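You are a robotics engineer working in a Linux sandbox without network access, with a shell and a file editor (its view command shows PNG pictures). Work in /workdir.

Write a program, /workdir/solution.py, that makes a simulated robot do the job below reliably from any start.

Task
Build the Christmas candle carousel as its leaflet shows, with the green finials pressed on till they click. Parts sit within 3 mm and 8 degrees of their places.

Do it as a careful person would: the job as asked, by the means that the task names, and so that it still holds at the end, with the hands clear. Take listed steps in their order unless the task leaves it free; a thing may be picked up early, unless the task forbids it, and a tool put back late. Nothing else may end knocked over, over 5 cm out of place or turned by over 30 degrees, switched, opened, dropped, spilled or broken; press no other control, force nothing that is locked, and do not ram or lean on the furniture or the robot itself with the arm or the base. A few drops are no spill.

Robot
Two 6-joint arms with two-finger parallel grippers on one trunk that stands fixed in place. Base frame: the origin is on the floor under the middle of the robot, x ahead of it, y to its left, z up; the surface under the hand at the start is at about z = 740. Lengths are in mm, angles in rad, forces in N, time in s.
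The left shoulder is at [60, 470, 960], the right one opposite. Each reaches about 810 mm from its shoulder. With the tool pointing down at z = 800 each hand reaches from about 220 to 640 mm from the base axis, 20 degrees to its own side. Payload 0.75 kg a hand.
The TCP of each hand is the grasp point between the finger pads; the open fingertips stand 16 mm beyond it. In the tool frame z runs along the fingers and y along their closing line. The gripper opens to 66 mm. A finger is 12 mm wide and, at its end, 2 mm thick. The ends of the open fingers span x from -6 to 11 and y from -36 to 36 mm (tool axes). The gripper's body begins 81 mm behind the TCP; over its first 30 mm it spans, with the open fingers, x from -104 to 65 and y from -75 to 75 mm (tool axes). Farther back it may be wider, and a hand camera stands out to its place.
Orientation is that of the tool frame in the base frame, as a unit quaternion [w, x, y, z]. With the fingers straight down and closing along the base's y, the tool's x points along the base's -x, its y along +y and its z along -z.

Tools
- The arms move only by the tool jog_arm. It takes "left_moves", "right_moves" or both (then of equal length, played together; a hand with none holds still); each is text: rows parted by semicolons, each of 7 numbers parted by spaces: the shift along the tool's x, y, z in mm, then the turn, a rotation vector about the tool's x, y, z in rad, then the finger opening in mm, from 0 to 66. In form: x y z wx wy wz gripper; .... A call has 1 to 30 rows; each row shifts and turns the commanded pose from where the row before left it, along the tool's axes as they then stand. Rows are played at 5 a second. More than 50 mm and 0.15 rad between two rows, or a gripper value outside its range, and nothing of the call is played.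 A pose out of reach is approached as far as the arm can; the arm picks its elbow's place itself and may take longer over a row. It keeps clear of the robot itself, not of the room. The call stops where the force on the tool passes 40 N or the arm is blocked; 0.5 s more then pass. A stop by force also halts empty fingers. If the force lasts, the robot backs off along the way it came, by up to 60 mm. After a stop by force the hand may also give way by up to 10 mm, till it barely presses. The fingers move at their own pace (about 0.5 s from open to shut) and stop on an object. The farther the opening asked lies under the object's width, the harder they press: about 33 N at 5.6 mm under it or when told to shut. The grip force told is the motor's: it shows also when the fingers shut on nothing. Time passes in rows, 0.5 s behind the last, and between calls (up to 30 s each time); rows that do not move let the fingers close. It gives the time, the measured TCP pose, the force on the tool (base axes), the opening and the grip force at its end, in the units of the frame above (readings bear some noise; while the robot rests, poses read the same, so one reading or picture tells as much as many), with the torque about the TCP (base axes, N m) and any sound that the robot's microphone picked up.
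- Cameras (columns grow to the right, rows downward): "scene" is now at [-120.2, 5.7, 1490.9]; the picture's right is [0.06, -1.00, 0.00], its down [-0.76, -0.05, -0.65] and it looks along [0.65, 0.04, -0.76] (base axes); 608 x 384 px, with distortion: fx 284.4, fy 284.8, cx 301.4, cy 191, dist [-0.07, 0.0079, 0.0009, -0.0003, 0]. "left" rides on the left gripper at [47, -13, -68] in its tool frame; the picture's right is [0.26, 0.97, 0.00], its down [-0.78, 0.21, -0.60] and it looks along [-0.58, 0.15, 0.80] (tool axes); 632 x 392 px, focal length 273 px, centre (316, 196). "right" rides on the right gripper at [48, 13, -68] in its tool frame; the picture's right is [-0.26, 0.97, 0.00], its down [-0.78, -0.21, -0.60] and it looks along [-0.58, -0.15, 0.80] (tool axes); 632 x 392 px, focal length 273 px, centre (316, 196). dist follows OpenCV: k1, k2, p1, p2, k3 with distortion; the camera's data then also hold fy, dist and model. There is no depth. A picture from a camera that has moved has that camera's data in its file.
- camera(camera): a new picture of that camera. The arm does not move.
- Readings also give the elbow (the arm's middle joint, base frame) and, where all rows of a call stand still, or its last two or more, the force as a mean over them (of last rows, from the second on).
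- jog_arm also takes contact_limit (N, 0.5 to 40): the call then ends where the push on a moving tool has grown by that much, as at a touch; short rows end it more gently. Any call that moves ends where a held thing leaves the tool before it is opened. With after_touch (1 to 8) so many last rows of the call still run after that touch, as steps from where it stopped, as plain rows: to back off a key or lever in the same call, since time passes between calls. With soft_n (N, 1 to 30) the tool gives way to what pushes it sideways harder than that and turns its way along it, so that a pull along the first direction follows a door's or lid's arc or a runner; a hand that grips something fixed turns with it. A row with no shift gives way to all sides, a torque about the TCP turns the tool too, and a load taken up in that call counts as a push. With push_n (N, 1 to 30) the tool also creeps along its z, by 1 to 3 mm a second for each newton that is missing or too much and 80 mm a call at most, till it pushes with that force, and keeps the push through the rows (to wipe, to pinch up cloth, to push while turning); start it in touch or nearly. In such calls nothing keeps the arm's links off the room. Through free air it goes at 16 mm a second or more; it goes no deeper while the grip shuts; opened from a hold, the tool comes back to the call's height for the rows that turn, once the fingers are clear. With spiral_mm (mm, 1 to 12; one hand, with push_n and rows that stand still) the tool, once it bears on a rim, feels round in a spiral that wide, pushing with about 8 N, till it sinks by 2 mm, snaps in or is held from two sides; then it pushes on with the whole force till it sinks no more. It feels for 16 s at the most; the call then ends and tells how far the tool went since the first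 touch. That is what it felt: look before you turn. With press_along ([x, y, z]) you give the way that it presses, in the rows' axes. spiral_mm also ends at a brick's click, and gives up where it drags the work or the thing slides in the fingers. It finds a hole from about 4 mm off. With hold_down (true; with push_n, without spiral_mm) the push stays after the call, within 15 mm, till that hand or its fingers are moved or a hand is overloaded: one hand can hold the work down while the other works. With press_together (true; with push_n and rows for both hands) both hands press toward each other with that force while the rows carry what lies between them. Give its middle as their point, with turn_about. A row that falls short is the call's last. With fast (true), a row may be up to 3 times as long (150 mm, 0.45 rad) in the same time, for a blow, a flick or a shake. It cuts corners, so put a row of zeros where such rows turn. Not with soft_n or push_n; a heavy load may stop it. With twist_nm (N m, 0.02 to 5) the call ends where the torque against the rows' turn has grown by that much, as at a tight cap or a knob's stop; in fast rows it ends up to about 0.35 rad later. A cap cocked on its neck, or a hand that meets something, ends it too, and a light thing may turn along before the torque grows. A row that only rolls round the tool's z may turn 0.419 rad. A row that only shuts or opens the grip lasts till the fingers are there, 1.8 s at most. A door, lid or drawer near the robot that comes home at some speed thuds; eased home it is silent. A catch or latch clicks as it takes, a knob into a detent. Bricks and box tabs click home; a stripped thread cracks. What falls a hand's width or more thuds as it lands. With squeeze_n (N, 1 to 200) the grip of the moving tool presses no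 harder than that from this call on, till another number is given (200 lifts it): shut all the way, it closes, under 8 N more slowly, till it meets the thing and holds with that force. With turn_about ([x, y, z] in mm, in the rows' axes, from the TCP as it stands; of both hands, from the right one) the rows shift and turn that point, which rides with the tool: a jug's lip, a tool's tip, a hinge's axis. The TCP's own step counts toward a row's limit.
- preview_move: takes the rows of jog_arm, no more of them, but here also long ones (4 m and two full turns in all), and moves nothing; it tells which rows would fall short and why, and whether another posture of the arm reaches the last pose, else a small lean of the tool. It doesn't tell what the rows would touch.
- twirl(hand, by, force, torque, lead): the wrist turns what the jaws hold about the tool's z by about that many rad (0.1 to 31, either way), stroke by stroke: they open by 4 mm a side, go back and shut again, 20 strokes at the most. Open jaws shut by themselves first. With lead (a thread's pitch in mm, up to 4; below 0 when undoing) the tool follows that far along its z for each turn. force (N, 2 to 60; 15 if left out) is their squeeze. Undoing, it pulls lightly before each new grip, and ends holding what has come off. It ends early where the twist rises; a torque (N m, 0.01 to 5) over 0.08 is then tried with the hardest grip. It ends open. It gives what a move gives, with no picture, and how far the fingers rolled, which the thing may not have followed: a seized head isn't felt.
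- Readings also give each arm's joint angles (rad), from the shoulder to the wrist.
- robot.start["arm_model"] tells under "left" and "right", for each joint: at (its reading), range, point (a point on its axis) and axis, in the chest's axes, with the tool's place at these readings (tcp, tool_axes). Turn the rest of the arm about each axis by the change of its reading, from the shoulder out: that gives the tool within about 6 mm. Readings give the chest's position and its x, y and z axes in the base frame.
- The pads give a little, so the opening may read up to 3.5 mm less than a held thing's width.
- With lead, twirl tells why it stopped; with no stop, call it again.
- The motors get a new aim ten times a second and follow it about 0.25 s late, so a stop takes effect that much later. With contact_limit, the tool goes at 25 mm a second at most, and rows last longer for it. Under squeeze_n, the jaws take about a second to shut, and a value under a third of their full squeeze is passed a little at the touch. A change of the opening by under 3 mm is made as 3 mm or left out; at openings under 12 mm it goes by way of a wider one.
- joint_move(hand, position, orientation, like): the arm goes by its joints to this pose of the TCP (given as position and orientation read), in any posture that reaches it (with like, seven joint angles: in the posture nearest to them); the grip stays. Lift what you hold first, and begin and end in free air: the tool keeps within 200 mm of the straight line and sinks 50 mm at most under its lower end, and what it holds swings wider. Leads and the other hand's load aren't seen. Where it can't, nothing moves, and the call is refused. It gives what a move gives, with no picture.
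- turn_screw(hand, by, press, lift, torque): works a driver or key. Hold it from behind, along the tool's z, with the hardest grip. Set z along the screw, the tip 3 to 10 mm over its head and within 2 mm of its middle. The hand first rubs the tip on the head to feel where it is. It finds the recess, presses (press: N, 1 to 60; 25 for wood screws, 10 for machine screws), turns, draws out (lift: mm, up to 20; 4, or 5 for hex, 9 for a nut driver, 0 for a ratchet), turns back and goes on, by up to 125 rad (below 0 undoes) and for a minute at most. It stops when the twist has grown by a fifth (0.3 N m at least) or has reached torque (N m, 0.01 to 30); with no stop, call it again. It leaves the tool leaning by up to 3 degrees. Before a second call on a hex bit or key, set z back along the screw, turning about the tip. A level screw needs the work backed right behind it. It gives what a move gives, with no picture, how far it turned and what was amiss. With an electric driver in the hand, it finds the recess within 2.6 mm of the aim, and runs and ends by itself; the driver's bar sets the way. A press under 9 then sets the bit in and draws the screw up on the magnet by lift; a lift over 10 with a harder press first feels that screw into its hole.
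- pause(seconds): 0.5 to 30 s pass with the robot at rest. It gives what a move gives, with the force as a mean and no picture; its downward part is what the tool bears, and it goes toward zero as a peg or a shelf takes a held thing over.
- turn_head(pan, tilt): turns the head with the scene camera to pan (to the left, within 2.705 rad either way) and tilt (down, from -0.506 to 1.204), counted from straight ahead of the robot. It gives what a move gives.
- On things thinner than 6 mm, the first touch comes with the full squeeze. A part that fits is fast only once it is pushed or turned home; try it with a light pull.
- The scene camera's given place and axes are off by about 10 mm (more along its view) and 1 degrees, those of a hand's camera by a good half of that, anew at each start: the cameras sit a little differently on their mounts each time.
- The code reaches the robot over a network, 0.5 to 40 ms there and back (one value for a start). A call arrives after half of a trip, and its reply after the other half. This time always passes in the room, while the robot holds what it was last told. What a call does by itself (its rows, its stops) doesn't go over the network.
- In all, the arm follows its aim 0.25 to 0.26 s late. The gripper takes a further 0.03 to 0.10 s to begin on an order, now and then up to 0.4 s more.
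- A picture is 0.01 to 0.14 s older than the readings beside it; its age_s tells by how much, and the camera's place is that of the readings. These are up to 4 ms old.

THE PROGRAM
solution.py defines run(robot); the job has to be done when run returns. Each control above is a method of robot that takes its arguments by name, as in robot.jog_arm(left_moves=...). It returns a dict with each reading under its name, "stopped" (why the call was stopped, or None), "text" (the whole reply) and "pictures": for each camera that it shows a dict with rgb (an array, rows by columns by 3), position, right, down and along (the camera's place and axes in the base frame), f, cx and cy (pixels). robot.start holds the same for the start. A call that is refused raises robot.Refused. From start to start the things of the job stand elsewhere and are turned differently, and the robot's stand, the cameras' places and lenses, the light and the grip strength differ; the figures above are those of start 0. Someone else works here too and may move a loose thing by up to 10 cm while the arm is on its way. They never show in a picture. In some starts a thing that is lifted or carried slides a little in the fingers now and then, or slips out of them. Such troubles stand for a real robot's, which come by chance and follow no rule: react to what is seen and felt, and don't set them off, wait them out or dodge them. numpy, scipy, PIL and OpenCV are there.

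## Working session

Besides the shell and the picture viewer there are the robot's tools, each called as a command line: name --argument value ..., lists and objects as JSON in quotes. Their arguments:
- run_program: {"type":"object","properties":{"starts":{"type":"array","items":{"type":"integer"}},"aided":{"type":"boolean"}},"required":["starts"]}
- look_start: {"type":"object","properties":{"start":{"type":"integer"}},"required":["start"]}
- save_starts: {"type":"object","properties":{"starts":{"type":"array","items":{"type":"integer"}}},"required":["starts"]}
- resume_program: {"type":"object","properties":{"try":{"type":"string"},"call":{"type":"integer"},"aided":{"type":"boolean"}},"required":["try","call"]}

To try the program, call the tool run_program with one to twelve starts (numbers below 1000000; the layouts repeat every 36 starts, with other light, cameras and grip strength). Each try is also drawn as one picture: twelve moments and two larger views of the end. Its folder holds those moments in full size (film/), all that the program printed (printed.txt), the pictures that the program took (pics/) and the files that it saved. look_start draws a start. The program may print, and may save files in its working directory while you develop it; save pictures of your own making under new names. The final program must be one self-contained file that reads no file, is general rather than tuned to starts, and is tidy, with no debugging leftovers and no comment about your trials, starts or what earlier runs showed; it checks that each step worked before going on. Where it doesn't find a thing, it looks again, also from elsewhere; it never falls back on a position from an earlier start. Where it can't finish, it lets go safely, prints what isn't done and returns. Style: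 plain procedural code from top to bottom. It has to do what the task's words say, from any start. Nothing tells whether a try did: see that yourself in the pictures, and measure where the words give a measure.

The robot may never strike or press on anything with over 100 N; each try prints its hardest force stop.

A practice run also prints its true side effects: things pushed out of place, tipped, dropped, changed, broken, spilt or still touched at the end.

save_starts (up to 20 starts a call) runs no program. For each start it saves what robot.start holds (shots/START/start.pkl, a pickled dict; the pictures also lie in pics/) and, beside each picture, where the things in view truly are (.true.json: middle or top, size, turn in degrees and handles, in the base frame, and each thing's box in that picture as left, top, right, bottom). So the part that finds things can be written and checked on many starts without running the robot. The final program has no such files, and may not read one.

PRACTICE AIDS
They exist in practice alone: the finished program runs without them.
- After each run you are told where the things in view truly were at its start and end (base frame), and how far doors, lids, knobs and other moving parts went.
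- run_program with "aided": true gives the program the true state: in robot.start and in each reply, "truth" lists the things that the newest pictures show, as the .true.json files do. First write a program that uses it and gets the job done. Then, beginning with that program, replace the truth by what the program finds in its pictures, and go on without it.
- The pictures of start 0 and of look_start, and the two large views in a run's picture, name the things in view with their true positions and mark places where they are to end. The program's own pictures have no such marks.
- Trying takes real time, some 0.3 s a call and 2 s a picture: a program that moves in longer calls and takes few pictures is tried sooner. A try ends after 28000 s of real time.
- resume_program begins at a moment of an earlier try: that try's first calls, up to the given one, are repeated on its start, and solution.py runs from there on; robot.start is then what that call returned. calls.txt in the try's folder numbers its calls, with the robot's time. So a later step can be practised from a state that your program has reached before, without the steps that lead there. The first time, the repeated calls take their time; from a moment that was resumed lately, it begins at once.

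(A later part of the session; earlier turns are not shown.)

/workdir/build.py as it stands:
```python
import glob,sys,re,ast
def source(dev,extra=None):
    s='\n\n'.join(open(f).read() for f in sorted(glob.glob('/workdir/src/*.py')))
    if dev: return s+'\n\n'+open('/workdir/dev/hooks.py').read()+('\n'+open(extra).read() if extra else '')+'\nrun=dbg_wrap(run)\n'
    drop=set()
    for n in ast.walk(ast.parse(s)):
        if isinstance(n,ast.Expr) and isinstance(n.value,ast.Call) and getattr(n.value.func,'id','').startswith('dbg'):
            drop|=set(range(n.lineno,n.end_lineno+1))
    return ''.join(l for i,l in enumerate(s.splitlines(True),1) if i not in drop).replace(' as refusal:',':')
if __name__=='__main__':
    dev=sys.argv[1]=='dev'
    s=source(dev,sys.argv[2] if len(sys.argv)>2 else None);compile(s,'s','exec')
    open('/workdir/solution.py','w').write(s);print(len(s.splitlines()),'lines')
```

View /workdir/runs/039_start241/film.png

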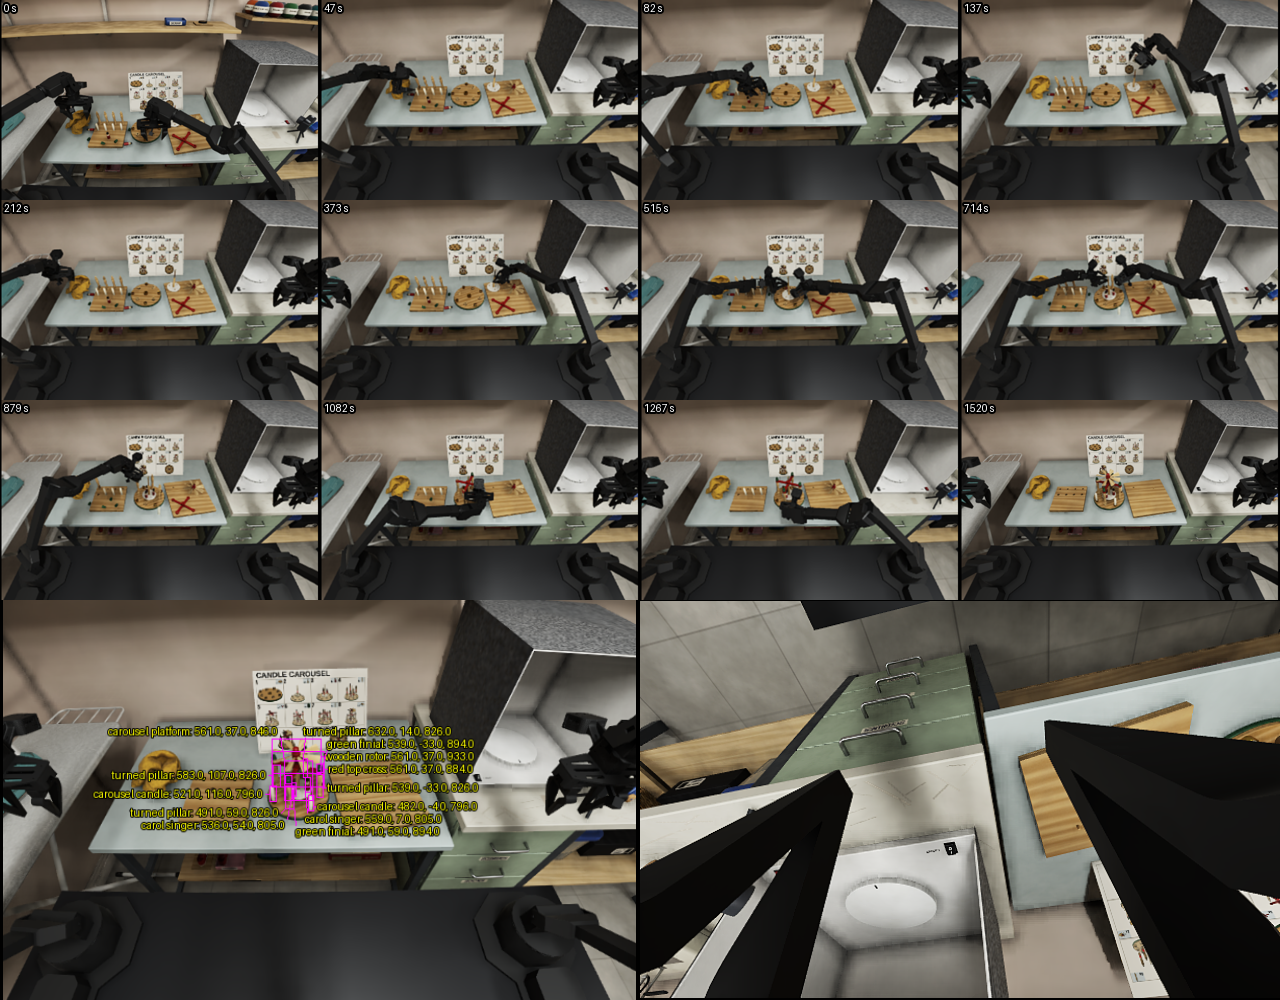

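```bash
cd /workdir && cp -r src old/src_039 && python3 build.py final && wc solution.py && awk 'length>120' solution.py | head; grep -n 'dbg\|truth\|open(' solution.py; sed -n 1,560p solution.py | head -c 29000
```

```text
2248 lines
  2248  14189 109137 solution.py
"""Builds the candle carousel in the leaflet's order: platform, singers, pillars, cross, finials, candles, rotor.

All things are found by laying their known shapes on the edges in the pictures. The arms are calibrated against the
carousel's base. One hand sets a part while the other hand's camera watches, so that part and seat are seen from two
sides. Lengths are in mm, angles in rad, poses are 4 by 4 matrices.
"""
import re
from contextlib import suppress

import cv2
import numpy as np
from scipy.optimize import least_squares
from scipy.spatial import ConvexHull
from scipy.spatial.transform import Rotation


class Trouble(Exception):
    """A step did not work."""


# ---------------------------------------------------------------- poses

def length(v):
    return np.linalg.norm(v, axis=-1)


def unit(v):
    return np.asarray(v, float) / np.maximum(length(v), 1e-12)[..., None]


def wrap(a, period=2 * np.pi):
    return (a + period / 2) % period - period / 2


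def shift(position):
    position = np.asarray(position, float)
    T = np.tile(np.eye(4), position.shape[:-1] + (1, 1))
    T[..., :3, 3] = position
    return T


def rise(height):
    return shift(np.multiply.outer(height, [0, 0, 1]))


def hinge(axis, a):
    i, j = (axis + 1) % 3, (axis + 2) % 3
    T = np.tile(np.eye(4), np.shape(a) + (1, 1))
    T[..., i, i] = T[..., j, j] = np.cos(a)
    T[..., j, i], T[..., i, j] = np.sin(a), -np.sin(a)
    return T


def rx(a):
    return hinge(0, a)


def ry(a):
    return hinge(1, a)


def rz(a):
    return hinge(2, a)


def twist(x):
    """The pose that a shift and a rotation vector make."""
    T = shift(x[:3])
    T[:3, :3] = cv2.Rodrigues(np.array(x[3:], float))[0]
    return T


def inverse(T):
    return np.linalg.inv(T)


def between(A, B):
    """Shift and rotation vector, in the axes of A, that lead from pose A to pose B."""
    D = inverse(A) @ B
    return np.concatenate([D[..., :3, 3], Rotation.from_matrix(D[..., :3, :3]).as_rotvec()], -1)


def apply(T, points):
    points = np.asarray(points, float)
    return points @ np.swapaxes(T[..., :3, :3], -1, -2) + (T[..., None, :3, 3] if points.ndim > 1 else T[..., :3, 3])


def heading(v):
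    return np.arctan2(v[..., 1], v[..., 0])


def lean(T):
    return np.arccos(np.clip(T[..., 2, 2], -1, 1))


def grid(*values):
    """All combinations of the values, one in a row."""
    return np.stack(np.meshgrid(*values, indexing='ij'), -1).reshape(-1, len(values)).astype(float)


def around(count, period=2 * np.pi):
    return np.arange(count) * period / count


def ring(radius, count, first=0.0):
    return radius * np.c_[np.cos(first + around(count)), np.sin(first + around(count))]


# ---------------------------------------------------------------- shapes of the things

UNKNOWN, WOOD, YELLOW, RED, GREEN, PALE, BLACK, CREAM = range(8)
TABLE_TOP, BOARD = 740.0, 18.0


def make_shape(lathes=(), blocks=(), bulk=()):
    """A shape of upright turned pieces and eight-cornered blocks. A piece is (x, y, profile); its profile runs
    upward on the outside in rows (radius, height), with a colour where a new one begins. The bulk is what the hands
    keep clear of: upright rounded boxes (x, y, half length, half width, radius, bottom, top)."""
    cones, rims, lines, solids = [], [], [], []
    corners = [(x + s * (a + r), y + s * (b + r), z) for x, y, a, b, r, *ends in bulk for s, z in zip((-1, 1), ends)]
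    for x, y, profile in lathes:
        paint, last = UNKNOWN, None
        for low, high in zip(profile, profile[1:]):
            (r0, z0), (r1, z1) = low[:2], high[:2]
            paint = low[2] if len(low) > 2 else paint
            facing = unit([z1 - z0, r0 - r1])
            cones.append((x, y, r0, z0, r1, z1 if abs(z1 - z0) > 0.02 else z0 + 0.02, paint))
            if last is not None:
                rims.append((x, y, r0, z0, *last, *facing, len(low) > 2 or last @ facing < 0.6))
            last = facing
            corners += [(x - r1, y - r1, z1), (x + r1, y + r1, z1)]
    for points, paint in blocks:
        lines += [np.r_[points[i], points[i + step]] for i in range(8) for step in (1, 2, 4) if not i & step]
        corners += list(points)
        solids.append((ConvexHull(points).equations, paint))
    low, high = np.min(corners, 0), np.max(corners, 0)
    return dict(cones=np.reshape(cones, (-1, 7)), rims=np.reshape(rims, (-1, 9)), lines=np.reshape(lines, (-1, 6)),
                blocks=solids, bulk=np.reshape(bulk, (-1, 7)), middle=(low + high) / 2, reach=length(high - low) / 2)


def posts(places, radius, bottom, top):
    return [(x, y, 0, 0, radius, bottom, top) for x, y in places]


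def slab(half_x, half_y, bottom, top, colour=None):
    """A box; one without a colour is only a space to keep out of."""
    blocks = [] if colour is None else [(grid((-half_x, half_x), (-half_y, half_y), (bottom, top)), colour)]
    return make_shape(blocks=blocks, bulk=[(0, 0, half_x, half_y, 0, bottom, top)])


def turned(profile, stages, lathes=(), blocks=(), bulk=()):
    """A shape round one turned piece, whose bulk is given in stages (radius, bottom, top)."""
    return make_shape([(0, 0, profile), *lathes], blocks, [(0, 0, 0, 0, *stage) for stage in stages] + list(bulk))


def collars(places, outer, inner, top, colour):
    return [(x, y, [(0, 18.3, colour), (outer, 18.3), (outer, top), (inner, top), (inner, 18.3)]) for x, y in places]


SOCKETS, CUPS, PEGS = ring(73.5, 4, np.pi / 4), ring(89, 4), ring(31, 3)
BLADE = np.array([(r, s * half, z) for r, half in ((12, 3.2), (74, 15)) for s in (-1, 1) for z in (-0.6, 0.6)])

SHAPES = dict(
    base=turned([(0, 0, GREEN), (103.6, 0), (104.6, 2), (104.6, 9.5), (101.7, 10.5, WOOD), (101.7, 17.3), (100.7, 18.3),
                 (0, 18.3)], [(104.6, 0, 10.5), (101.7, 10.5, 18.3), (13.8, 18, 31)],
                collars([(0, 0)], 13.75, 4.2, 31.1, YELLOW) + collars(SOCKETS, 11.4, 5.25, 31.1, WOOD)
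                + collars(CUPS, 10.2, 8.25, 31.5, YELLOW),
                bulk=posts(SOCKETS, 11.4, 18, 31) + posts(CUPS, 10.2, 18, 31.5)),
    rack=slab(107, 107, 0, BOARD, WOOD),
    board=slab(149.5, 139, 0, BOARD, WOOD),
    leaflet=make_shape(blocks=[(grid((0, 1), (-215, 215), (0, 304)), PALE)], bulk=[(25, 0, 25, 215, 10, 0, 314)]),
    platform=turned([(0, -18, YELLOW), (2, -18), (3.5, -16.5), (3.5, -5.9, PALE), (46, -5.9), (46, 0), (6.85, 0, WOOD),
                     (6.85, 77), (5.85, 78), (2.75, 78, YELLOW), (2.75, 150), (1.75, 151), (0, 151)],
                    [(46, -6, 0), (7, 0, 78), (3, 78, 151)],
                    [(x, y, [(0, 0, WOOD), (2.75, 0), (2.75, 8.4), (1.75, 9.4), (0, 9.4)]) for x, y in PEGS],
                    bulk=posts(PEGS, 3, 0, 9.4)),
    singer=turned([(0, 0, RED), (9.5, 0), (8.6, 26), (6.5, 28.8, PALE), (7.6, 29.2), (7.6, 32), (4.6, 32.6, WOOD),
                   (6.3, 35.2), (6.3, 37.7), (5, 41.3, BLACK), (7.4, 41.3), (7.4, 42.8), (5.3, 42.8), (5.8, 50),
                   (0, 50)], [(9.5, 0, 28), (7.6, 28, 50)]),
    pillar=turned([(0, 0, WOOD), (3, 0), (4.5, 1.5), (4.5, 11), (9.1, 11), (9.1, 18.3), (6.3, 23.5), (7.95, 32),
                   (7.7, 39), (6, 56), (5.9, 67.4), (8.3, 73.8), (8.5, 99.3), (7, 103.5), (9, 108), (9, 111.5),
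                   (3.9, 111.5), (3.9, 127.5), (2.4, 129), (0, 129)], [(4.5, 0, 11), (9, 11, 111.5), (4, 111.5, 129)]),
    cross=turned([(0, 0, RED), (12.5, 0), (12.5, 21.7), (4, 21.7), (4, 0)], [(12.5, 0, 22)],
                 [(x, y, [(0, 0, RED), (11, 0), (11, 7.5), (4.5, 7.5), (4.5, 0)]) for x, y in ring(73.5, 4)],
                 [(apply(rz(a), grid((8, 66), (-7, 7), (0, 7))), RED) for a in around(4)],
                 posts(ring(73.5, 4), 11, 0, 7.5) + [(0, 0, 70, 7, 0, 0, 7), (0, 0, 7, 70, 0, 0, 7)]),
    finial=turned([(0, 9, BLACK), (4.8, 9), (4.8, 0, GREEN), (8.5, 0), (8.1, 11), (5.6, 14), (7, 17.5), (4.9, 22),
                   (0, 24)], [(8.5, 0, 12), (7, 12, 24)]),
    candle=turned([(0, 0, CREAM), (5.5, 0), (7, 1.6), (7, 65.3), (3.1, 72.8), (0, 73)], [(7, 0, 68), (4, 68, 75)]),
    rotor=turned([(0, 0, RED), (12.9, 0), (12.9, 14.9), (9, 17.2), (8.8, 31), (5.4, 34.7), (0, 37)],
                 [(75, 0, 14.5), (9, 14.5, 37)],
                 blocks=[(apply(rise(7.2) @ rz(a) @ rx(0.455), BLADE), WOOD) for a in around(8)]))

PAD_X, FINGERTIP, EMPTY = 2.5, 16.0, 3.0


def finger_shape(width, longer=0.0):
    """The two wedges at the ends of the fingers at this opening, in the tool's axes, or these drawn out longer."""
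    sections = (((4.8, 0, FINGERTIP), (20, 5.1, -30)), ((4.8, 1.65, FINGERTIP), (15.3, 24, -30)))
    wedge = np.array([((PAD_X if z > 0 else 0.5) + s * half, width / 2 + y, z)
                      for s in (-1, 1) for face in sections for half, y, z in face])
    wedge[1::2] += longer * (wedge[1::2] - wedge[::2])
    return make_shape(blocks=[(wedge * [1, side, 1], BLACK) for side in (-1, 1)])


# ---------------------------------------------------------------- fitting shapes to pictures

EDGE_NOISE = 1.3  # pixels by which one edge point may be off
BLOOM = 0.6  # pixels by which a thing may look too stout or too slim


def edge_signs():
    """For two colours: the rgb weights that grow from the first to the second, or zeros if none do."""
    signs = np.zeros((8, 8, 3), np.float32)
    for others, colour, sign in (([WOOD, YELLOW, GREEN, PALE, CREAM, BLACK, UNKNOWN], RED, (1.5, -2.5, 0.5)),
                                 ([WOOD, YELLOW, PALE, CREAM, UNKNOWN], GREEN, (-2.4, 2.0, -0.8)),
                                 ([PALE], WOOD, (1.5, 0.3, -2.0)), ([PALE, CREAM], YELLOW, (1.0, 0.3, -2.2)),
                                 ([WOOD], CREAM, (-2.0, 0, 3.4)),
                                 ([WOOD, PALE, CREAM, UNKNOWN], BLACK, (-0.7, -0.7, -0.7))):
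        signs[others, colour], signs[colour, others] = sign, np.negative(sign)
    return signs


EDGE_SIGN = edge_signs()


def node(T, shape=None, parent=None, **more):
    """A thing or a camera: its pose T counts from its parent's."""
    return dict(T=T, shape=shape, parent=parent, **more)


def world(item):
    return item['T'] if item['parent'] is None else world(item['parent']) @ item['T']


def hang(item, parent, T):
    """Gives the item this parent and this pose in the room."""
    item.update(parent=parent, T=T if parent is None else inverse(world(parent)) @ T)


def among(item, items):
    return any(item is other for other in items)


def lineage(item):
    return [] if item is None else [item] + lineage(item['parent'])


def project(view, points):
    """Pixels of points given in the camera's axes."""
    return points[..., :2] / np.maximum(points[..., 2:], 1.0) * view['f'] + view['centre']


def sight(view, pixels):
    """Directions, in the camera's axes, in which pixels look."""
    flat = (np.asarray(pixels, float) - view['centre']) / view['f']
    return unit(np.concatenate([flat, np.ones(flat.shape[:-1] + (1,))], -1))


def lookup(image, pixels, outside=0):
    """Values of an image at a 2-d array of pixels."""
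    return cv2.remap(image, pixels.astype(np.float32), None, cv2.INTER_LINEAR,
                     borderMode=cv2.BORDER_CONSTANT, borderValue=(outside,) * 4)


def cast(shape, eye, rays):
    """Distance and colour of what rays from the eye meet first, all in the shape's axes."""
    depth = np.full(len(rays), np.inf)
    colour = np.full(len(rays), UNKNOWN)
    if len(shape['cones']):
        x, y, r0, z0, r1, z1, paint = shape['cones'].T
        middle = np.c_[x, y, (z0 + z1) / 2] - eye
        reach = np.maximum(r0, r1) ** 2 + (z1 - z0) ** 2 / 4
        i, j = np.nonzero((middle ** 2).sum(1) - (rays @ middle.T) ** 2 < reach)
        d, slope = rays[i], ((r1 - r0) / (z1 - z0))[j]
        ex, ey, er = eye[0] - x[j], eye[1] - y[j], r0[j] + slope * (eye[2] - z0[j])
        a = d[:, 0] ** 2 + d[:, 1] ** 2 - (slope * d[:, 2]) ** 2 + 1e-14
        b = ex * d[:, 0] + ey * d[:, 1] - er * slope * d[:, 2]
        square = b * b - a * (ex * ex + ey * ey - er * er)
        t = (np.sqrt(np.abs(square)) * [[-1], [1]] - b) / a
        share = (eye[2] + t * d[:, 2] - z0[j]) / (z1 - z0)[j]
        t = np.where((square > 0) & (share >= 0) & (share <= 1) & (t > 0), t, np.inf).min(0)
        order = np.argsort(-t)[np.isinf(t).sum():]
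        depth[i[order]], colour[i[order]] = t[order], paint[j[order]]
    for planes, paint in shape['blocks']:
        rate = rays @ planes[:, :3].T + 1e-12
        t = -(planes[:, :3] @ eye + planes[:, 3]) / rate
        enter, leave = np.where(rate < 0, t, -np.inf).max(1), np.where(rate > 0, t, np.inf).min(1)
        hit = (enter < leave) & (enter > 0) & (enter < depth)
        depth[hit], colour[hit] = enter[hit], paint
    return depth, colour


def cast_all(view, things, rays):
    """Distance, colour and number of the thing that each of a camera's rays meets first."""
    depth = np.full(len(rays), np.inf)
    colour, owner = np.full(len(rays), UNKNOWN), np.full(len(rays), -1)
    camera = world(view)
    for number, thing in enumerate(things):
        T = inverse(world(thing)) @ camera
        local = rays @ T[:3, :3].T
        middle = thing['shape']['middle'] - T[:3, 3]
        near = np.nonzero(middle @ middle - (local @ middle) ** 2 < thing['shape']['reach'] ** 2)[0]
        if len(near):
            t, paint = cast(thing['shape'], T[:3, 3], local[near])
            first = t < depth[near]
            depth[near[first]], colour[near[first]], owner[near[first]] = t[first], paint[first], number
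    return depth, colour, owner


def spread(counts):
    """For runs of the given lengths: each member's run, and its place from 0 to 1 in that run."""
    run = np.repeat(np.arange(len(counts)), counts)
    return run, (np.arange(len(run)) - (np.cumsum(counts) - counts)[run] + 0.5) / counts[run]


def outline(shape, eye, spacing):
    """Points and tangents on all lines of a shape that may show as edges from the eye."""
    lines = shape['lines']
    if len(shape['cones']):
        x, y, r0, z0, r1, z1 = shape['cones'].T[:6]
        cosine = (r0 + (r1 - r0) / (z1 - z0) * (eye[2] - z0)) / (np.hypot(eye[0] - x, eye[1] - y) + 1e-9)
        grazed = (np.abs(cosine) < 1) & (z1 > z0 + 0.1)
        for sign in (-1, 1):
            a = np.arctan2(eye[1] - y, eye[0] - x) + sign * np.arccos(np.clip(cosine, -1, 1))
            c, s = np.cos(a), np.sin(a)
            lines = np.r_[lines, np.c_[x + r0 * c, y + r0 * s, z0, x + r1 * c, y + r1 * s, z1][grazed]]
    span = lines[:, 3:] - lines[:, :3]
    run, share = spread(np.round(np.linalg.norm(span, axis=1) / spacing).astype(int))
    points, tangents = lines[run, :3] + span[run] * share[:, None], unit(span[run])
    run, share = spread(np.round(2 * np.pi * shape['rims'][:, 2] / spacing).astype(int))
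    x, y, r, z, out0, up0, out1, up1, sharp = shape['rims'][run].T
    c, s = np.cos(2 * np.pi * share), np.sin(2 * np.pi * share)
    out, up = (eye[0] - x) * c + (eye[1] - y) * s - r, eye[2] - z
    front0, front1 = out0 * out + up0 * up > 0, out1 * out + up1 * up > 0
    shows = np.where(sharp > 0, front0 | front1, front0 != front1)
    return (np.r_[points, np.c_[x + r * c, y + r * s, z][shows]],
            np.r_[tangents, np.c_[-s, c, 0 * c][shows]])


def edges_of(view, thing, scene, gap=3.0):
    """The edge points of a thing that a view should show, with the colours on both sides."""
    T = inverse(world(view)) @ world(thing)
    eye = inverse(T)[:3, 3]
    distance = max(np.linalg.norm(thing['shape']['middle'] - eye), 70)
    local, tangents = outline(thing['shape'], eye, gap * distance / view['f'])
    points = apply(T, local)
    pixels = project(view, points)
    keep = (points[:, 2] > 25) & in_sight(view, pixels)
    local, points, pixels = local[keep], points[keep], pixels[keep]
    normals = unit(project(view, points + tangents[keep] @ T[:3, :3].T * 0.05) - pixels)[:, ::-1] * [1, -1]
    depth, colour, owner = cast_all(view, scene, sight(view, np.r_[pixels - normals, pixels + normals]))
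    distance = np.linalg.norm(points, axis=1)
    behind, colour = depth.reshape(2, -1) - distance, colour.reshape(2, -1)
    own = owner.reshape(2, -1) == [other is thing for other in scene].index(True)
    slack = 3 + distance / 60
    own &= np.abs(behind) < slack
    keep = (behind.min(0) > -slack) & own.any(0) & (colour != BLACK).any(0)
    crease = (colour[0] == colour[1]) & (behind.max(0) < slack)
    return dict(local=local[keep], normals=normals[keep], colours=colour.T[keep], crease=crease[keep],
                outward=[1, -1] @ own[:, keep])


def value_at(image, pixels):
    places = np.clip(pixels + 0.5, 0, np.array(image.shape[::-1]) - 1).astype(int)
    return image[places[..., 1], places[..., 0]]


def in_sight(view, pixels):
    return value_at(view['free'], pixels)


def edge_strength(change, colours):
    """How well colour changes across edges (edges by places by rgb) agree with the expected colours."""
    size = np.linalg.norm(change, axis=-1)
    expected = EDGE_SIGN[colours[:, 0], colours[:, 1]]
    signed = np.einsum('npc,nc->np', change, expected)
    faint = (colours == CREAM).any(1, keepdims=True)
    return np.where(expected.any(1)[:, None], np.clip(signed, 0, size * (1 + faint)), size)


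def find_edges(view, edges, pixels, reach):
    """How far along its normal each edge point's match lies, and how distinct it is."""
    steps = np.arange(-reach - 1, reach + 1.01, 0.5)
    places = pixels[:, None] + edges['normals'][:, None] * steps[:, None]
    profile = cv2.remap(view['smooth'], places.astype(np.float32), None, cv2.INTER_CUBIC)
    change = (profile[:, 2:] - profile[:, :-2]) / (profile.mean((1, 2), keepdims=True) + 25)
    strength = edge_strength(change, edges['colours'])
    before, here, after = strength[:, :-2], strength[:, 1:-1], strength[:, 2:]
    steps = steps[2:-2]
    merit = np.where((here >= before) & (here > after), np.sqrt(here) * np.exp(-0.7 * (steps / reach) ** 2), 0)
    best = (np.arange(len(pixels)), merit.argmax(1))
    bend = np.minimum(before[best] - 2 * here[best] + after[best], -1e-9)
    offset = steps[best[1]] + np.clip(0.25 * (before[best] - after[best]) / bend, -0.25, 0.25)
    return offset, np.clip((here[best] - 0.03) / 0.12, 0, 1) * (merit[best] > 0)


def fit(views, things, free, scene=(), reaches=(6, 4, 3, 2, 2)):
    """Moves the free nodes, given as (node, spread of shift and turn in its own axes), till
    the edges of the things lie on those in the views. Notes in each thing which share of
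    its edges was found, and returns the covariance of the free poses."""
    scene = list(things) + [other for other in scene if not among(other, things)]
    priors = [item['T'].copy() for item, _ in free]
    stiffness = np.zeros((6 * len(free),) * 2)
    for k, (_, sigma) in enumerate(free):
        sigma = np.asarray(sigma, float)
        stiffness[6 * k:6 * k + 6, 6 * k:6 * k + 6] = np.linalg.inv(sigma if sigma.ndim == 2 else np.diag(sigma ** 2))
    normal = stiffness
    for reach in reaches:
        matches = []
        for view in views:
            for thing in things:
                edges = edges_of(view, thing, scene, 4.0 if reach > 3 else 2.5)
                if len(edges['local']):
                    pixels = project(view, apply(inverse(world(view)) @ world(thing), edges['local']))
                    offset, weight = find_edges(view, edges, pixels, reach)
                    matches.append((view, thing, edges, (pixels * edges['normals']).sum(1) + offset, weight))
        for softness in (0.6, 0.35, 0.25):
            for thing in things:
                thing.update(edge_count=0, edge_hits=0.0, share=0.0)
            normal = stiffness.copy()
            pull = -stiffness @ np.concatenate([between(prior, item['T']) for prior, (item, _) in zip(priors, free)])
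            for view, thing, edges, found, weight in matches:
                to_camera = inverse(world(view))
                points = apply(to_camera @ world(thing), edges['local'])
                n = edges['normals']
                miss = found - (project(view, points) * n).sum(1)
                slope = np.c_[n, -(n * points[:, :2]).sum(1) / points[:, 2]] * view['f'] / points[:, 2:]
                rows = np.zeros((len(n), len(pull)))
                for k, (item, _) in enumerate(free):
                    sign = among(item, lineage(thing)) - among(item, lineage(view))
                    if sign:
                        T = to_camera @ world(item)
                        rows[:, 6 * k:6 * k + 3] = sign * slope @ T[:3, :3]
                        rows[:, 6 * k + 3:6 * k + 6] = sign * np.cross(points - T[:3, 3], slope) @ T[:3, :3]
                worth = np.where(edges['crease'], 0.4, 1.0)
                trust = worth * weight / (1 + (miss / (softness * reach)) ** 2) / EDGE_NOISE ** 2
                swell = trust * edges['outward']
                weighted = rows.T * trust - np.outer(swell @ rows, swell) / (np.abs(swell).sum() + BLOOM ** -2)
                normal += weighted @ rows
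                pull += weighted @ miss
                thing['edge_count'] += worth.sum()
                thing['edge_hits'] += (worth * np.minimum(2 * weight, 1) * (np.abs(miss) < 1)).sum()
                thing['share'] = thing['edge_hits'] / thing['edge_count']
            step = np.linalg.solve(normal, pull)
            for k, (item, _) in enumerate(free):
                item['T'] = item['T'] @ twist(step[6 * k:6 * k + 6])
    return np.linalg.inv(normal)


def edge_scores(view, edges, pixels):
    """Mean distinctness of edges at other places (edges by places by 2)."""
    n = edges['normals'].astype(np.float32)[:, None]
    change = lookup(view['across'], pixels) * n[..., :1] + lookup(view['downward'], pixels) * n[..., 1:]
    worth = np.where(edges['crease'], 0.4, 1.0)
    return worth @ np.minimum(edge_strength(change, edges['colours']) / 0.12, 1) / worth.sum()


def colour_bits(image):
    """For each pixel, one bit for every colour that it may be."""
    hue, strength, light = np.moveaxis(cv2.cvtColor(image + 2, cv2.COLOR_RGB2HSV), -1, 0)
    tinted = strength * light > 7
    masks = {RED: tinted & (np.abs(wrap(hue + 5, 360)) < 18) & (strength > 0.24),
             GREEN: (strength * light > 3) & (np.abs(hue - 127) < 51) & (strength > 0.18),
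             BLACK: (light < 40) | (light < 85) & (strength < 0.35),
             YELLOW: (np.abs(hue - 42) < 11) & (strength > 0.62),
             WOOD: tinted & (np.abs(hue - 33) < 18) & (strength > 0.21),
             CREAM: (np.abs(hue - 34) < 20) & (strength > 0.09) & (strength < 0.47) & (light > 35),
             PALE: (strength < 0.4) & (light > 35)}
    return sum(mask.astype(np.uint8) << colour for colour, mask in masks.items())


def make_view(rgb, f, centre, T, parent=None):
    """A picture with its camera, prepared for the search for edges."""
    image = rgb.astype(np.float32)
    smooth, soft = cv2.GaussianBlur(image, (0, 0), 0.7), cv2.GaussianBlur(image, (0, 0), 1.2)
    level = cv2.GaussianBlur(image.mean(2), (0, 0), 3)[..., None] + 25
    free = np.zeros(rgb.shape[:2], bool)
    free[4:-4, 4:-4] = True
    return node(T, None, parent, f=f, centre=np.array(centre, float), free=free, smooth=smooth,
                colours=colour_bits(smooth), across=cv2.Sobel(soft, cv2.CV_32F, 1, 0) / 8 / level,
                downward=cv2.Sobel(soft, cv2.CV_32F, 0, 1) / 8 / level)


# ---------------------------------------------------------------- the arms' geometry

UPPER_ARM, FOREARM, HAND = np.array([59.55, 0, 300]), 300.0, 199.75
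LOWEST = np.array([-2.0, -1.8, 0.04, -3.05, -1.83, -3.05])
HIGHEST = np.array([2.0, 1.25, 2.85, 3.05, 2.2, 3.05])
PARKED = np.array([0.0, -0.75, 2.0, 0.0, 1.8, 0.0])
POINTING_DOWN = ry(np.pi)
GIVE = np.array([0, 5, 2.5, 15, 9.5, 0]) * 1e-6  # rad for each N mm on a joint
SWEEP = np.array([550, 550, 400, 150, 200, 80])  # about how many mm the hand moves for each rad of a joint
ARMS, THINGS, SURROUNDINGS, SOUNDS, FAILED_HOLDS = [], [], [], [], []


def make_arm(robot, name, side):
    mount = shift([48.8, -12.5 * side, -67.7]) @ rz(-0.26 * side) @ ry(-0.638) @ rz(np.pi / 2)
    return dict(robot=robot, name=name, side=side, shoulder=np.array([60, 470.0 * side, 960]), mount=mount,
                tint=np.ones(3), footing=np.eye(4), offsets=np.zeros(6), flange=np.eye(4), trim=np.eye(4), fixes=[],
                command=None, opening=66.0, held=None)


def other_arm(arm):
    return ARMS[arm is ARMS[0]]


def links(arm, q):
    """Poses of shoulder, elbow, wrist and tool at the joint angles q."""
    q = np.moveaxis(np.asarray(q, float), -1, 0)
    shoulder = shift(arm['shoulder']) @ rz(q[0]) @ ry(q[1])
    elbow = shoulder @ shift(UPPER_ARM) @ ry(q[2])
    wrist = elbow @ rise(FOREARM) @ rz(q[3]) @ ry(q[4])
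    return shoulder, elbow, wrist, wrist @ rise(HAND) @ rz(q[5])


def tool_at(arm, q):
    """Where the calibrated tool is when the joints read q."""
    return arm['trim'] @ arm['footing'] @ links(arm, q + arm['offsets'])[3] @ arm['flange']


def joints_for(arm, T, bent):
    """Joint readings that bring the tool to T with the wrist bent this way (1 or -1); the arm is straight if T is
    out of reach."""
    T = inverse(arm['trim'] @ arm['footing']) @ T @ inverse(arm['flange'])
    wrist = T[..., :3, 3] - HAND * T[..., :3, 2] - arm['shoulder']
    upper, kink = length(UPPER_ARM), np.arctan2(UPPER_ARM[0], UPPER_ARM[2])
    bend = np.arccos(np.clip((length(wrist) ** 2 - upper ** 2 - FOREARM ** 2) / (2 * upper * FOREARM), -1, 1))
    pitch = (np.arctan2(length(wrist[..., :2]), wrist[..., 2])
             - np.arctan2(FOREARM * np.sin(bend), upper + FOREARM * np.cos(bend)))
    rest = ry(-pitch - bend) @ rz(-heading(wrist)) @ T
    return np.stack([heading(wrist), pitch - kink, bend + kink,
                     np.arctan2(bent * rest[..., 1, 2], bent * rest[..., 0, 2]), bent * lean(rest),
                     np.arctan2(bent * rest[..., 2, 1], -bent * rest[..., 2, 0])], -1) - arm['offsets']


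def wrist_bent(arm, q):
    return np.sign(q[..., 4] + arm['offsets'][4])


def strain(arm, q, steering=True):
    """A cost of joint angles, endless where they are of no use. Steering needs a bent wrist."""
    margin = np.minimum(q - LOWEST, HIGHEST - q).min(-1)
    bend, wrist = q[..., 2] - 0.2, np.abs(q[..., 4] + arm['offsets'][4]) if steering else 1.0
    cost = (3 * np.maximum(0.25 - margin, 0) + 2 * np.maximum(0.6 - bend, 0) + 4 * np.maximum(0.55 - wrist, 0)
            + 0.1 * q[..., 3] ** 2 + 0.03 * q[..., 5] ** 2)
    return np.where((margin > 0.07) & (bend > 0.27) & (wrist > 0.3), cost, np.inf)


def joint_lines(arm, q):
    """A point on each joint's axis, and the axes."""
    shoulder, elbow, wrist, tool = (T[:3] for T in links(arm, q))
    return (np.array([shoulder[:, 3]] * 2 + [elbow[:, 3]] + [wrist[:, 3]] * 3),
            np.array([(0, 0, 1), shoulder[:, 1], elbow[:, 1], elbow[:, 2], wrist[:, 1], tool[:, 2]]))


def levers(arm, q, point=(0, 0, 0)):
    """How far a point of the tool moves for a turn of each joint."""
    places, axes = joint_lines(arm, q)
    return np.cross(axes, apply(links(arm, q)[3], point) - places)
```

```bash
cd /workdir && n=$(grep -n '^def levers' solution.py | cut -d: -f1); a=$(grep -n 'moving the arms' solution.py | cut -d: -f1); sed -n "$((n+5)),$((a))p" solution.py; grep -n '^# ----' solution.py
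```

```text
def play_of(arm, q):
    """How far each joint's command lies off its reading under the arm's weight, and the friction's share to
    either side of that."""
    places, axes = joint_lines(arm, q)
    torque = np.zeros(6)
    for mass, middle, joints in ((0.8, places[3] + 90 * axes[5], 6), (0.75, (places[2] + places[3]) / 2, 3),
                                 (0.8, 0.3 * places[1] + 0.7 * places[2], 2)):
        torque[:joints] += (np.cross(middle - places[:joints], [0, 0, -0.00981 * mass]) * axes[:joints]).sum(1)
    sag = [0, -4.3, 0, 0, -0.3, 0] - torque * [0, 2.85, 1.45, 13, 6, 0]
    friction = [2.3, 10.2, 4.0, 2.1, 2.8, 1.8] + np.abs(torque) * [0, 1.4, 0, 0, 0, 0]
    return sag / 1000, friction / 1000


def command_for(arm, q, ways=0):
    """The command at which the joints read q while they bear against their friction by these shares, from -1 to 1."""
    sag, friction = play_of(arm, q)
    return q + sag + np.clip(ways, -1, 1) * friction


# ---------------------------------------------------------------- keeping clear of things

def hand_balls():
    """Balls (x, y, z, radius) that fill the shut hand, and for each the side of the finger that it is on."""
    balls = []
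    for z, count in ((15.1, 4), (13, 4), (10, 3), (6, 3), (1, 3), (-5, 3), (-13, 3), (-23, 3), (-35, 3), (-52, 3)):
        radius = min(0.8 + 0.24 * (FINGERTIP - z), 13)
        half = min(4.8 + 0.33 * (FINGERTIP - z), 26) - 0.8 * radius
        balls += [(PAD_X + x, side * radius, z, radius, side)
                  for x in np.linspace(-half, half, count) for side in (-1, 1)]
    balls += [(x, y, -85, 16, 0) for x, y in grid((-16, 14), np.linspace(-62, 62, 7))]
    balls += [(-6, 0, -120, 33, 0), (-6, 0, -145, 33, 0), (-55, 0, -116, 27, 0), (-82, 0, -116, 29, 0),
              (57, 0, -82, 27, 0), (0, 0, -170, 42, 0), (0, 0, -200, 45, 0)]
    return np.array(balls)[:, :4], np.array(balls)[:, 4]


HAND_BALLS, FINGER_SIDES = hand_balls()


def balls_of(shape):
    """Balls that roughly fill a part."""
    balls = []
    for x, y, _, _, radius, bottom, top in shape['bulk']:
        if radius > 20:
            balls += [(*place, (bottom + top) / 2, 9) for place in ring(radius - 8, 20)]
        elif radius > 0:
            inset = min(radius, (top - bottom) / 2)
            balls += [(x, y, z, radius) for z in np.linspace(bottom + inset, top - inset, int((top - bottom) / 11) + 1)]
    return np.array(balls)


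def arm_balls(arm, q, width, load=None):
    """Middles and radii of balls that fill hand, forearm and load, and how unsure the place of each is."""
    local, sides = HAND_BALLS, FINGER_SIDES
    doubt = np.clip(1 + (FINGERTIP - local[:, 2]) / 100, 1, 3)
    if load is not None:
        balls = balls_of(load['shape'])
        local = np.r_[local, np.c_[apply(load['T'], balls[:, :3]), balls[:, 3]]]
        doubt, sides = np.r_[doubt, np.ones(len(balls))], np.r_[sides, np.zeros(len(balls))]
    tool = tool_at(arm, q)
    hand = apply(tool, local[:, :3]) + np.multiply.outer(width, sides / 2)[..., None] * tool[..., None, :3, 1]
    forearm = apply(links(arm, q + arm['offsets'])[1], grid([0], [0], [0, 70, 130, 190, 245]))
    return np.concatenate([hand, forearm], -2), np.r_[local[:, 3], [42] * 5], np.r_[doubt, [3] * 5]


def distances(points, things, beyond=np.inf):
    """Distances from points to the bulk of the things; those past beyond are not worked out."""
    flat = points.reshape(-1, 3).astype(np.float32)
    nearest = np.broadcast_to(beyond, points.shape[:-1]).astype(np.float32).ravel()
    squares = (flat ** 2).sum(1)
    for thing in things:
        T, shape = world(thing).astype(np.float32), thing['shape']
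        middle = apply(T, shape['middle']).astype(np.float32)
        near = np.nonzero(squares - flat @ (2 * middle) + middle @ middle < (nearest + float(shape['reach'])) ** 2)[0]
        if len(near):
            px, py, pz = T[:3, :3].T @ (flat[near] - T[:3, 3]).T
            least = nearest[near]
            for x, y, half_x, half_y, radius, bottom, top in shape['bulk'].tolist():
                dx, dy = np.maximum(np.abs(px - x) - half_x, 0), np.maximum(np.abs(py - y) - half_y, 0)
                out, up = np.sqrt(dx * dx + dy * dy) - radius, np.maximum(bottom - pz, pz - top)
                least = np.minimum(least, np.sqrt(np.maximum(out, 0) ** 2 + np.maximum(up, 0) ** 2))
            nearest[near] = least
    return nearest.reshape(points.shape[:-1])


def room(arm, q, width, things, load=None, enough=8.0, sway=0.0):
    """The least gap between the arm at q and the things, in mm at the fingertips; other parts need more, and so does
    an arm that sways."""
    middles, radii, doubt = arm_balls(arm, q, width, load)
    doubt = doubt + sway
    return ((distances(middles, things, radii + enough * doubt) - radii) / doubt).min(-1)


HAND_BULK = make_shape(bulk=[(PAD_X, 0, 8, 40, 4, -10, 16), (0, 0, 20, 55, 6, -70, -10), (0, 0, 25, 70, 6, -100, -70),
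                             (-17, 0, 82, 22, 6, -138, -62), (0, 0, 0, 0, 45, -245, -100)])
FOREARM_BULK = make_shape(bulk=[(0, 0, 0, 0, 48, -45, 345)])


def arm_bulk(arm, q=None):
    q = arm['q'] if q is None else q
    return [node(tool_at(arm, q), HAND_BULK), node(links(arm, q)[1], FOREARM_BULK)]


def resting(*but):
    """The things that are in no hand, but for those given."""
    left_out = [arm['held'] for arm in ARMS] + list(but)
    return [thing for thing in THINGS if not among(thing, left_out)]


def obstacles(*but):
    return resting(*but) + SURROUNDINGS


# ---------------------------------------------------------------- moving the arms
21:# ---------------------------------------------------------------- poses
109:# ---------------------------------------------------------------- shapes of the things
206:# ---------------------------------------------------------------- fitting shapes to pictures
485:# ---------------------------------------------------------------- the arms' geometry
582:# ---------------------------------------------------------------- keeping clear of things
675:# ---------------------------------------------------------------- moving the arms
932:# ---------------------------------------------------------------- looking
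1018:# ---------------------------------------------------------------- finding things
1349:# ---------------------------------------------------------------- calibrating the arms
1501:# ---------------------------------------------------------------- choosing grasps and ways
1778:# ---------------------------------------------------------------- taking and setting parts
2000:# ---------------------------------------------------------------- the job
```

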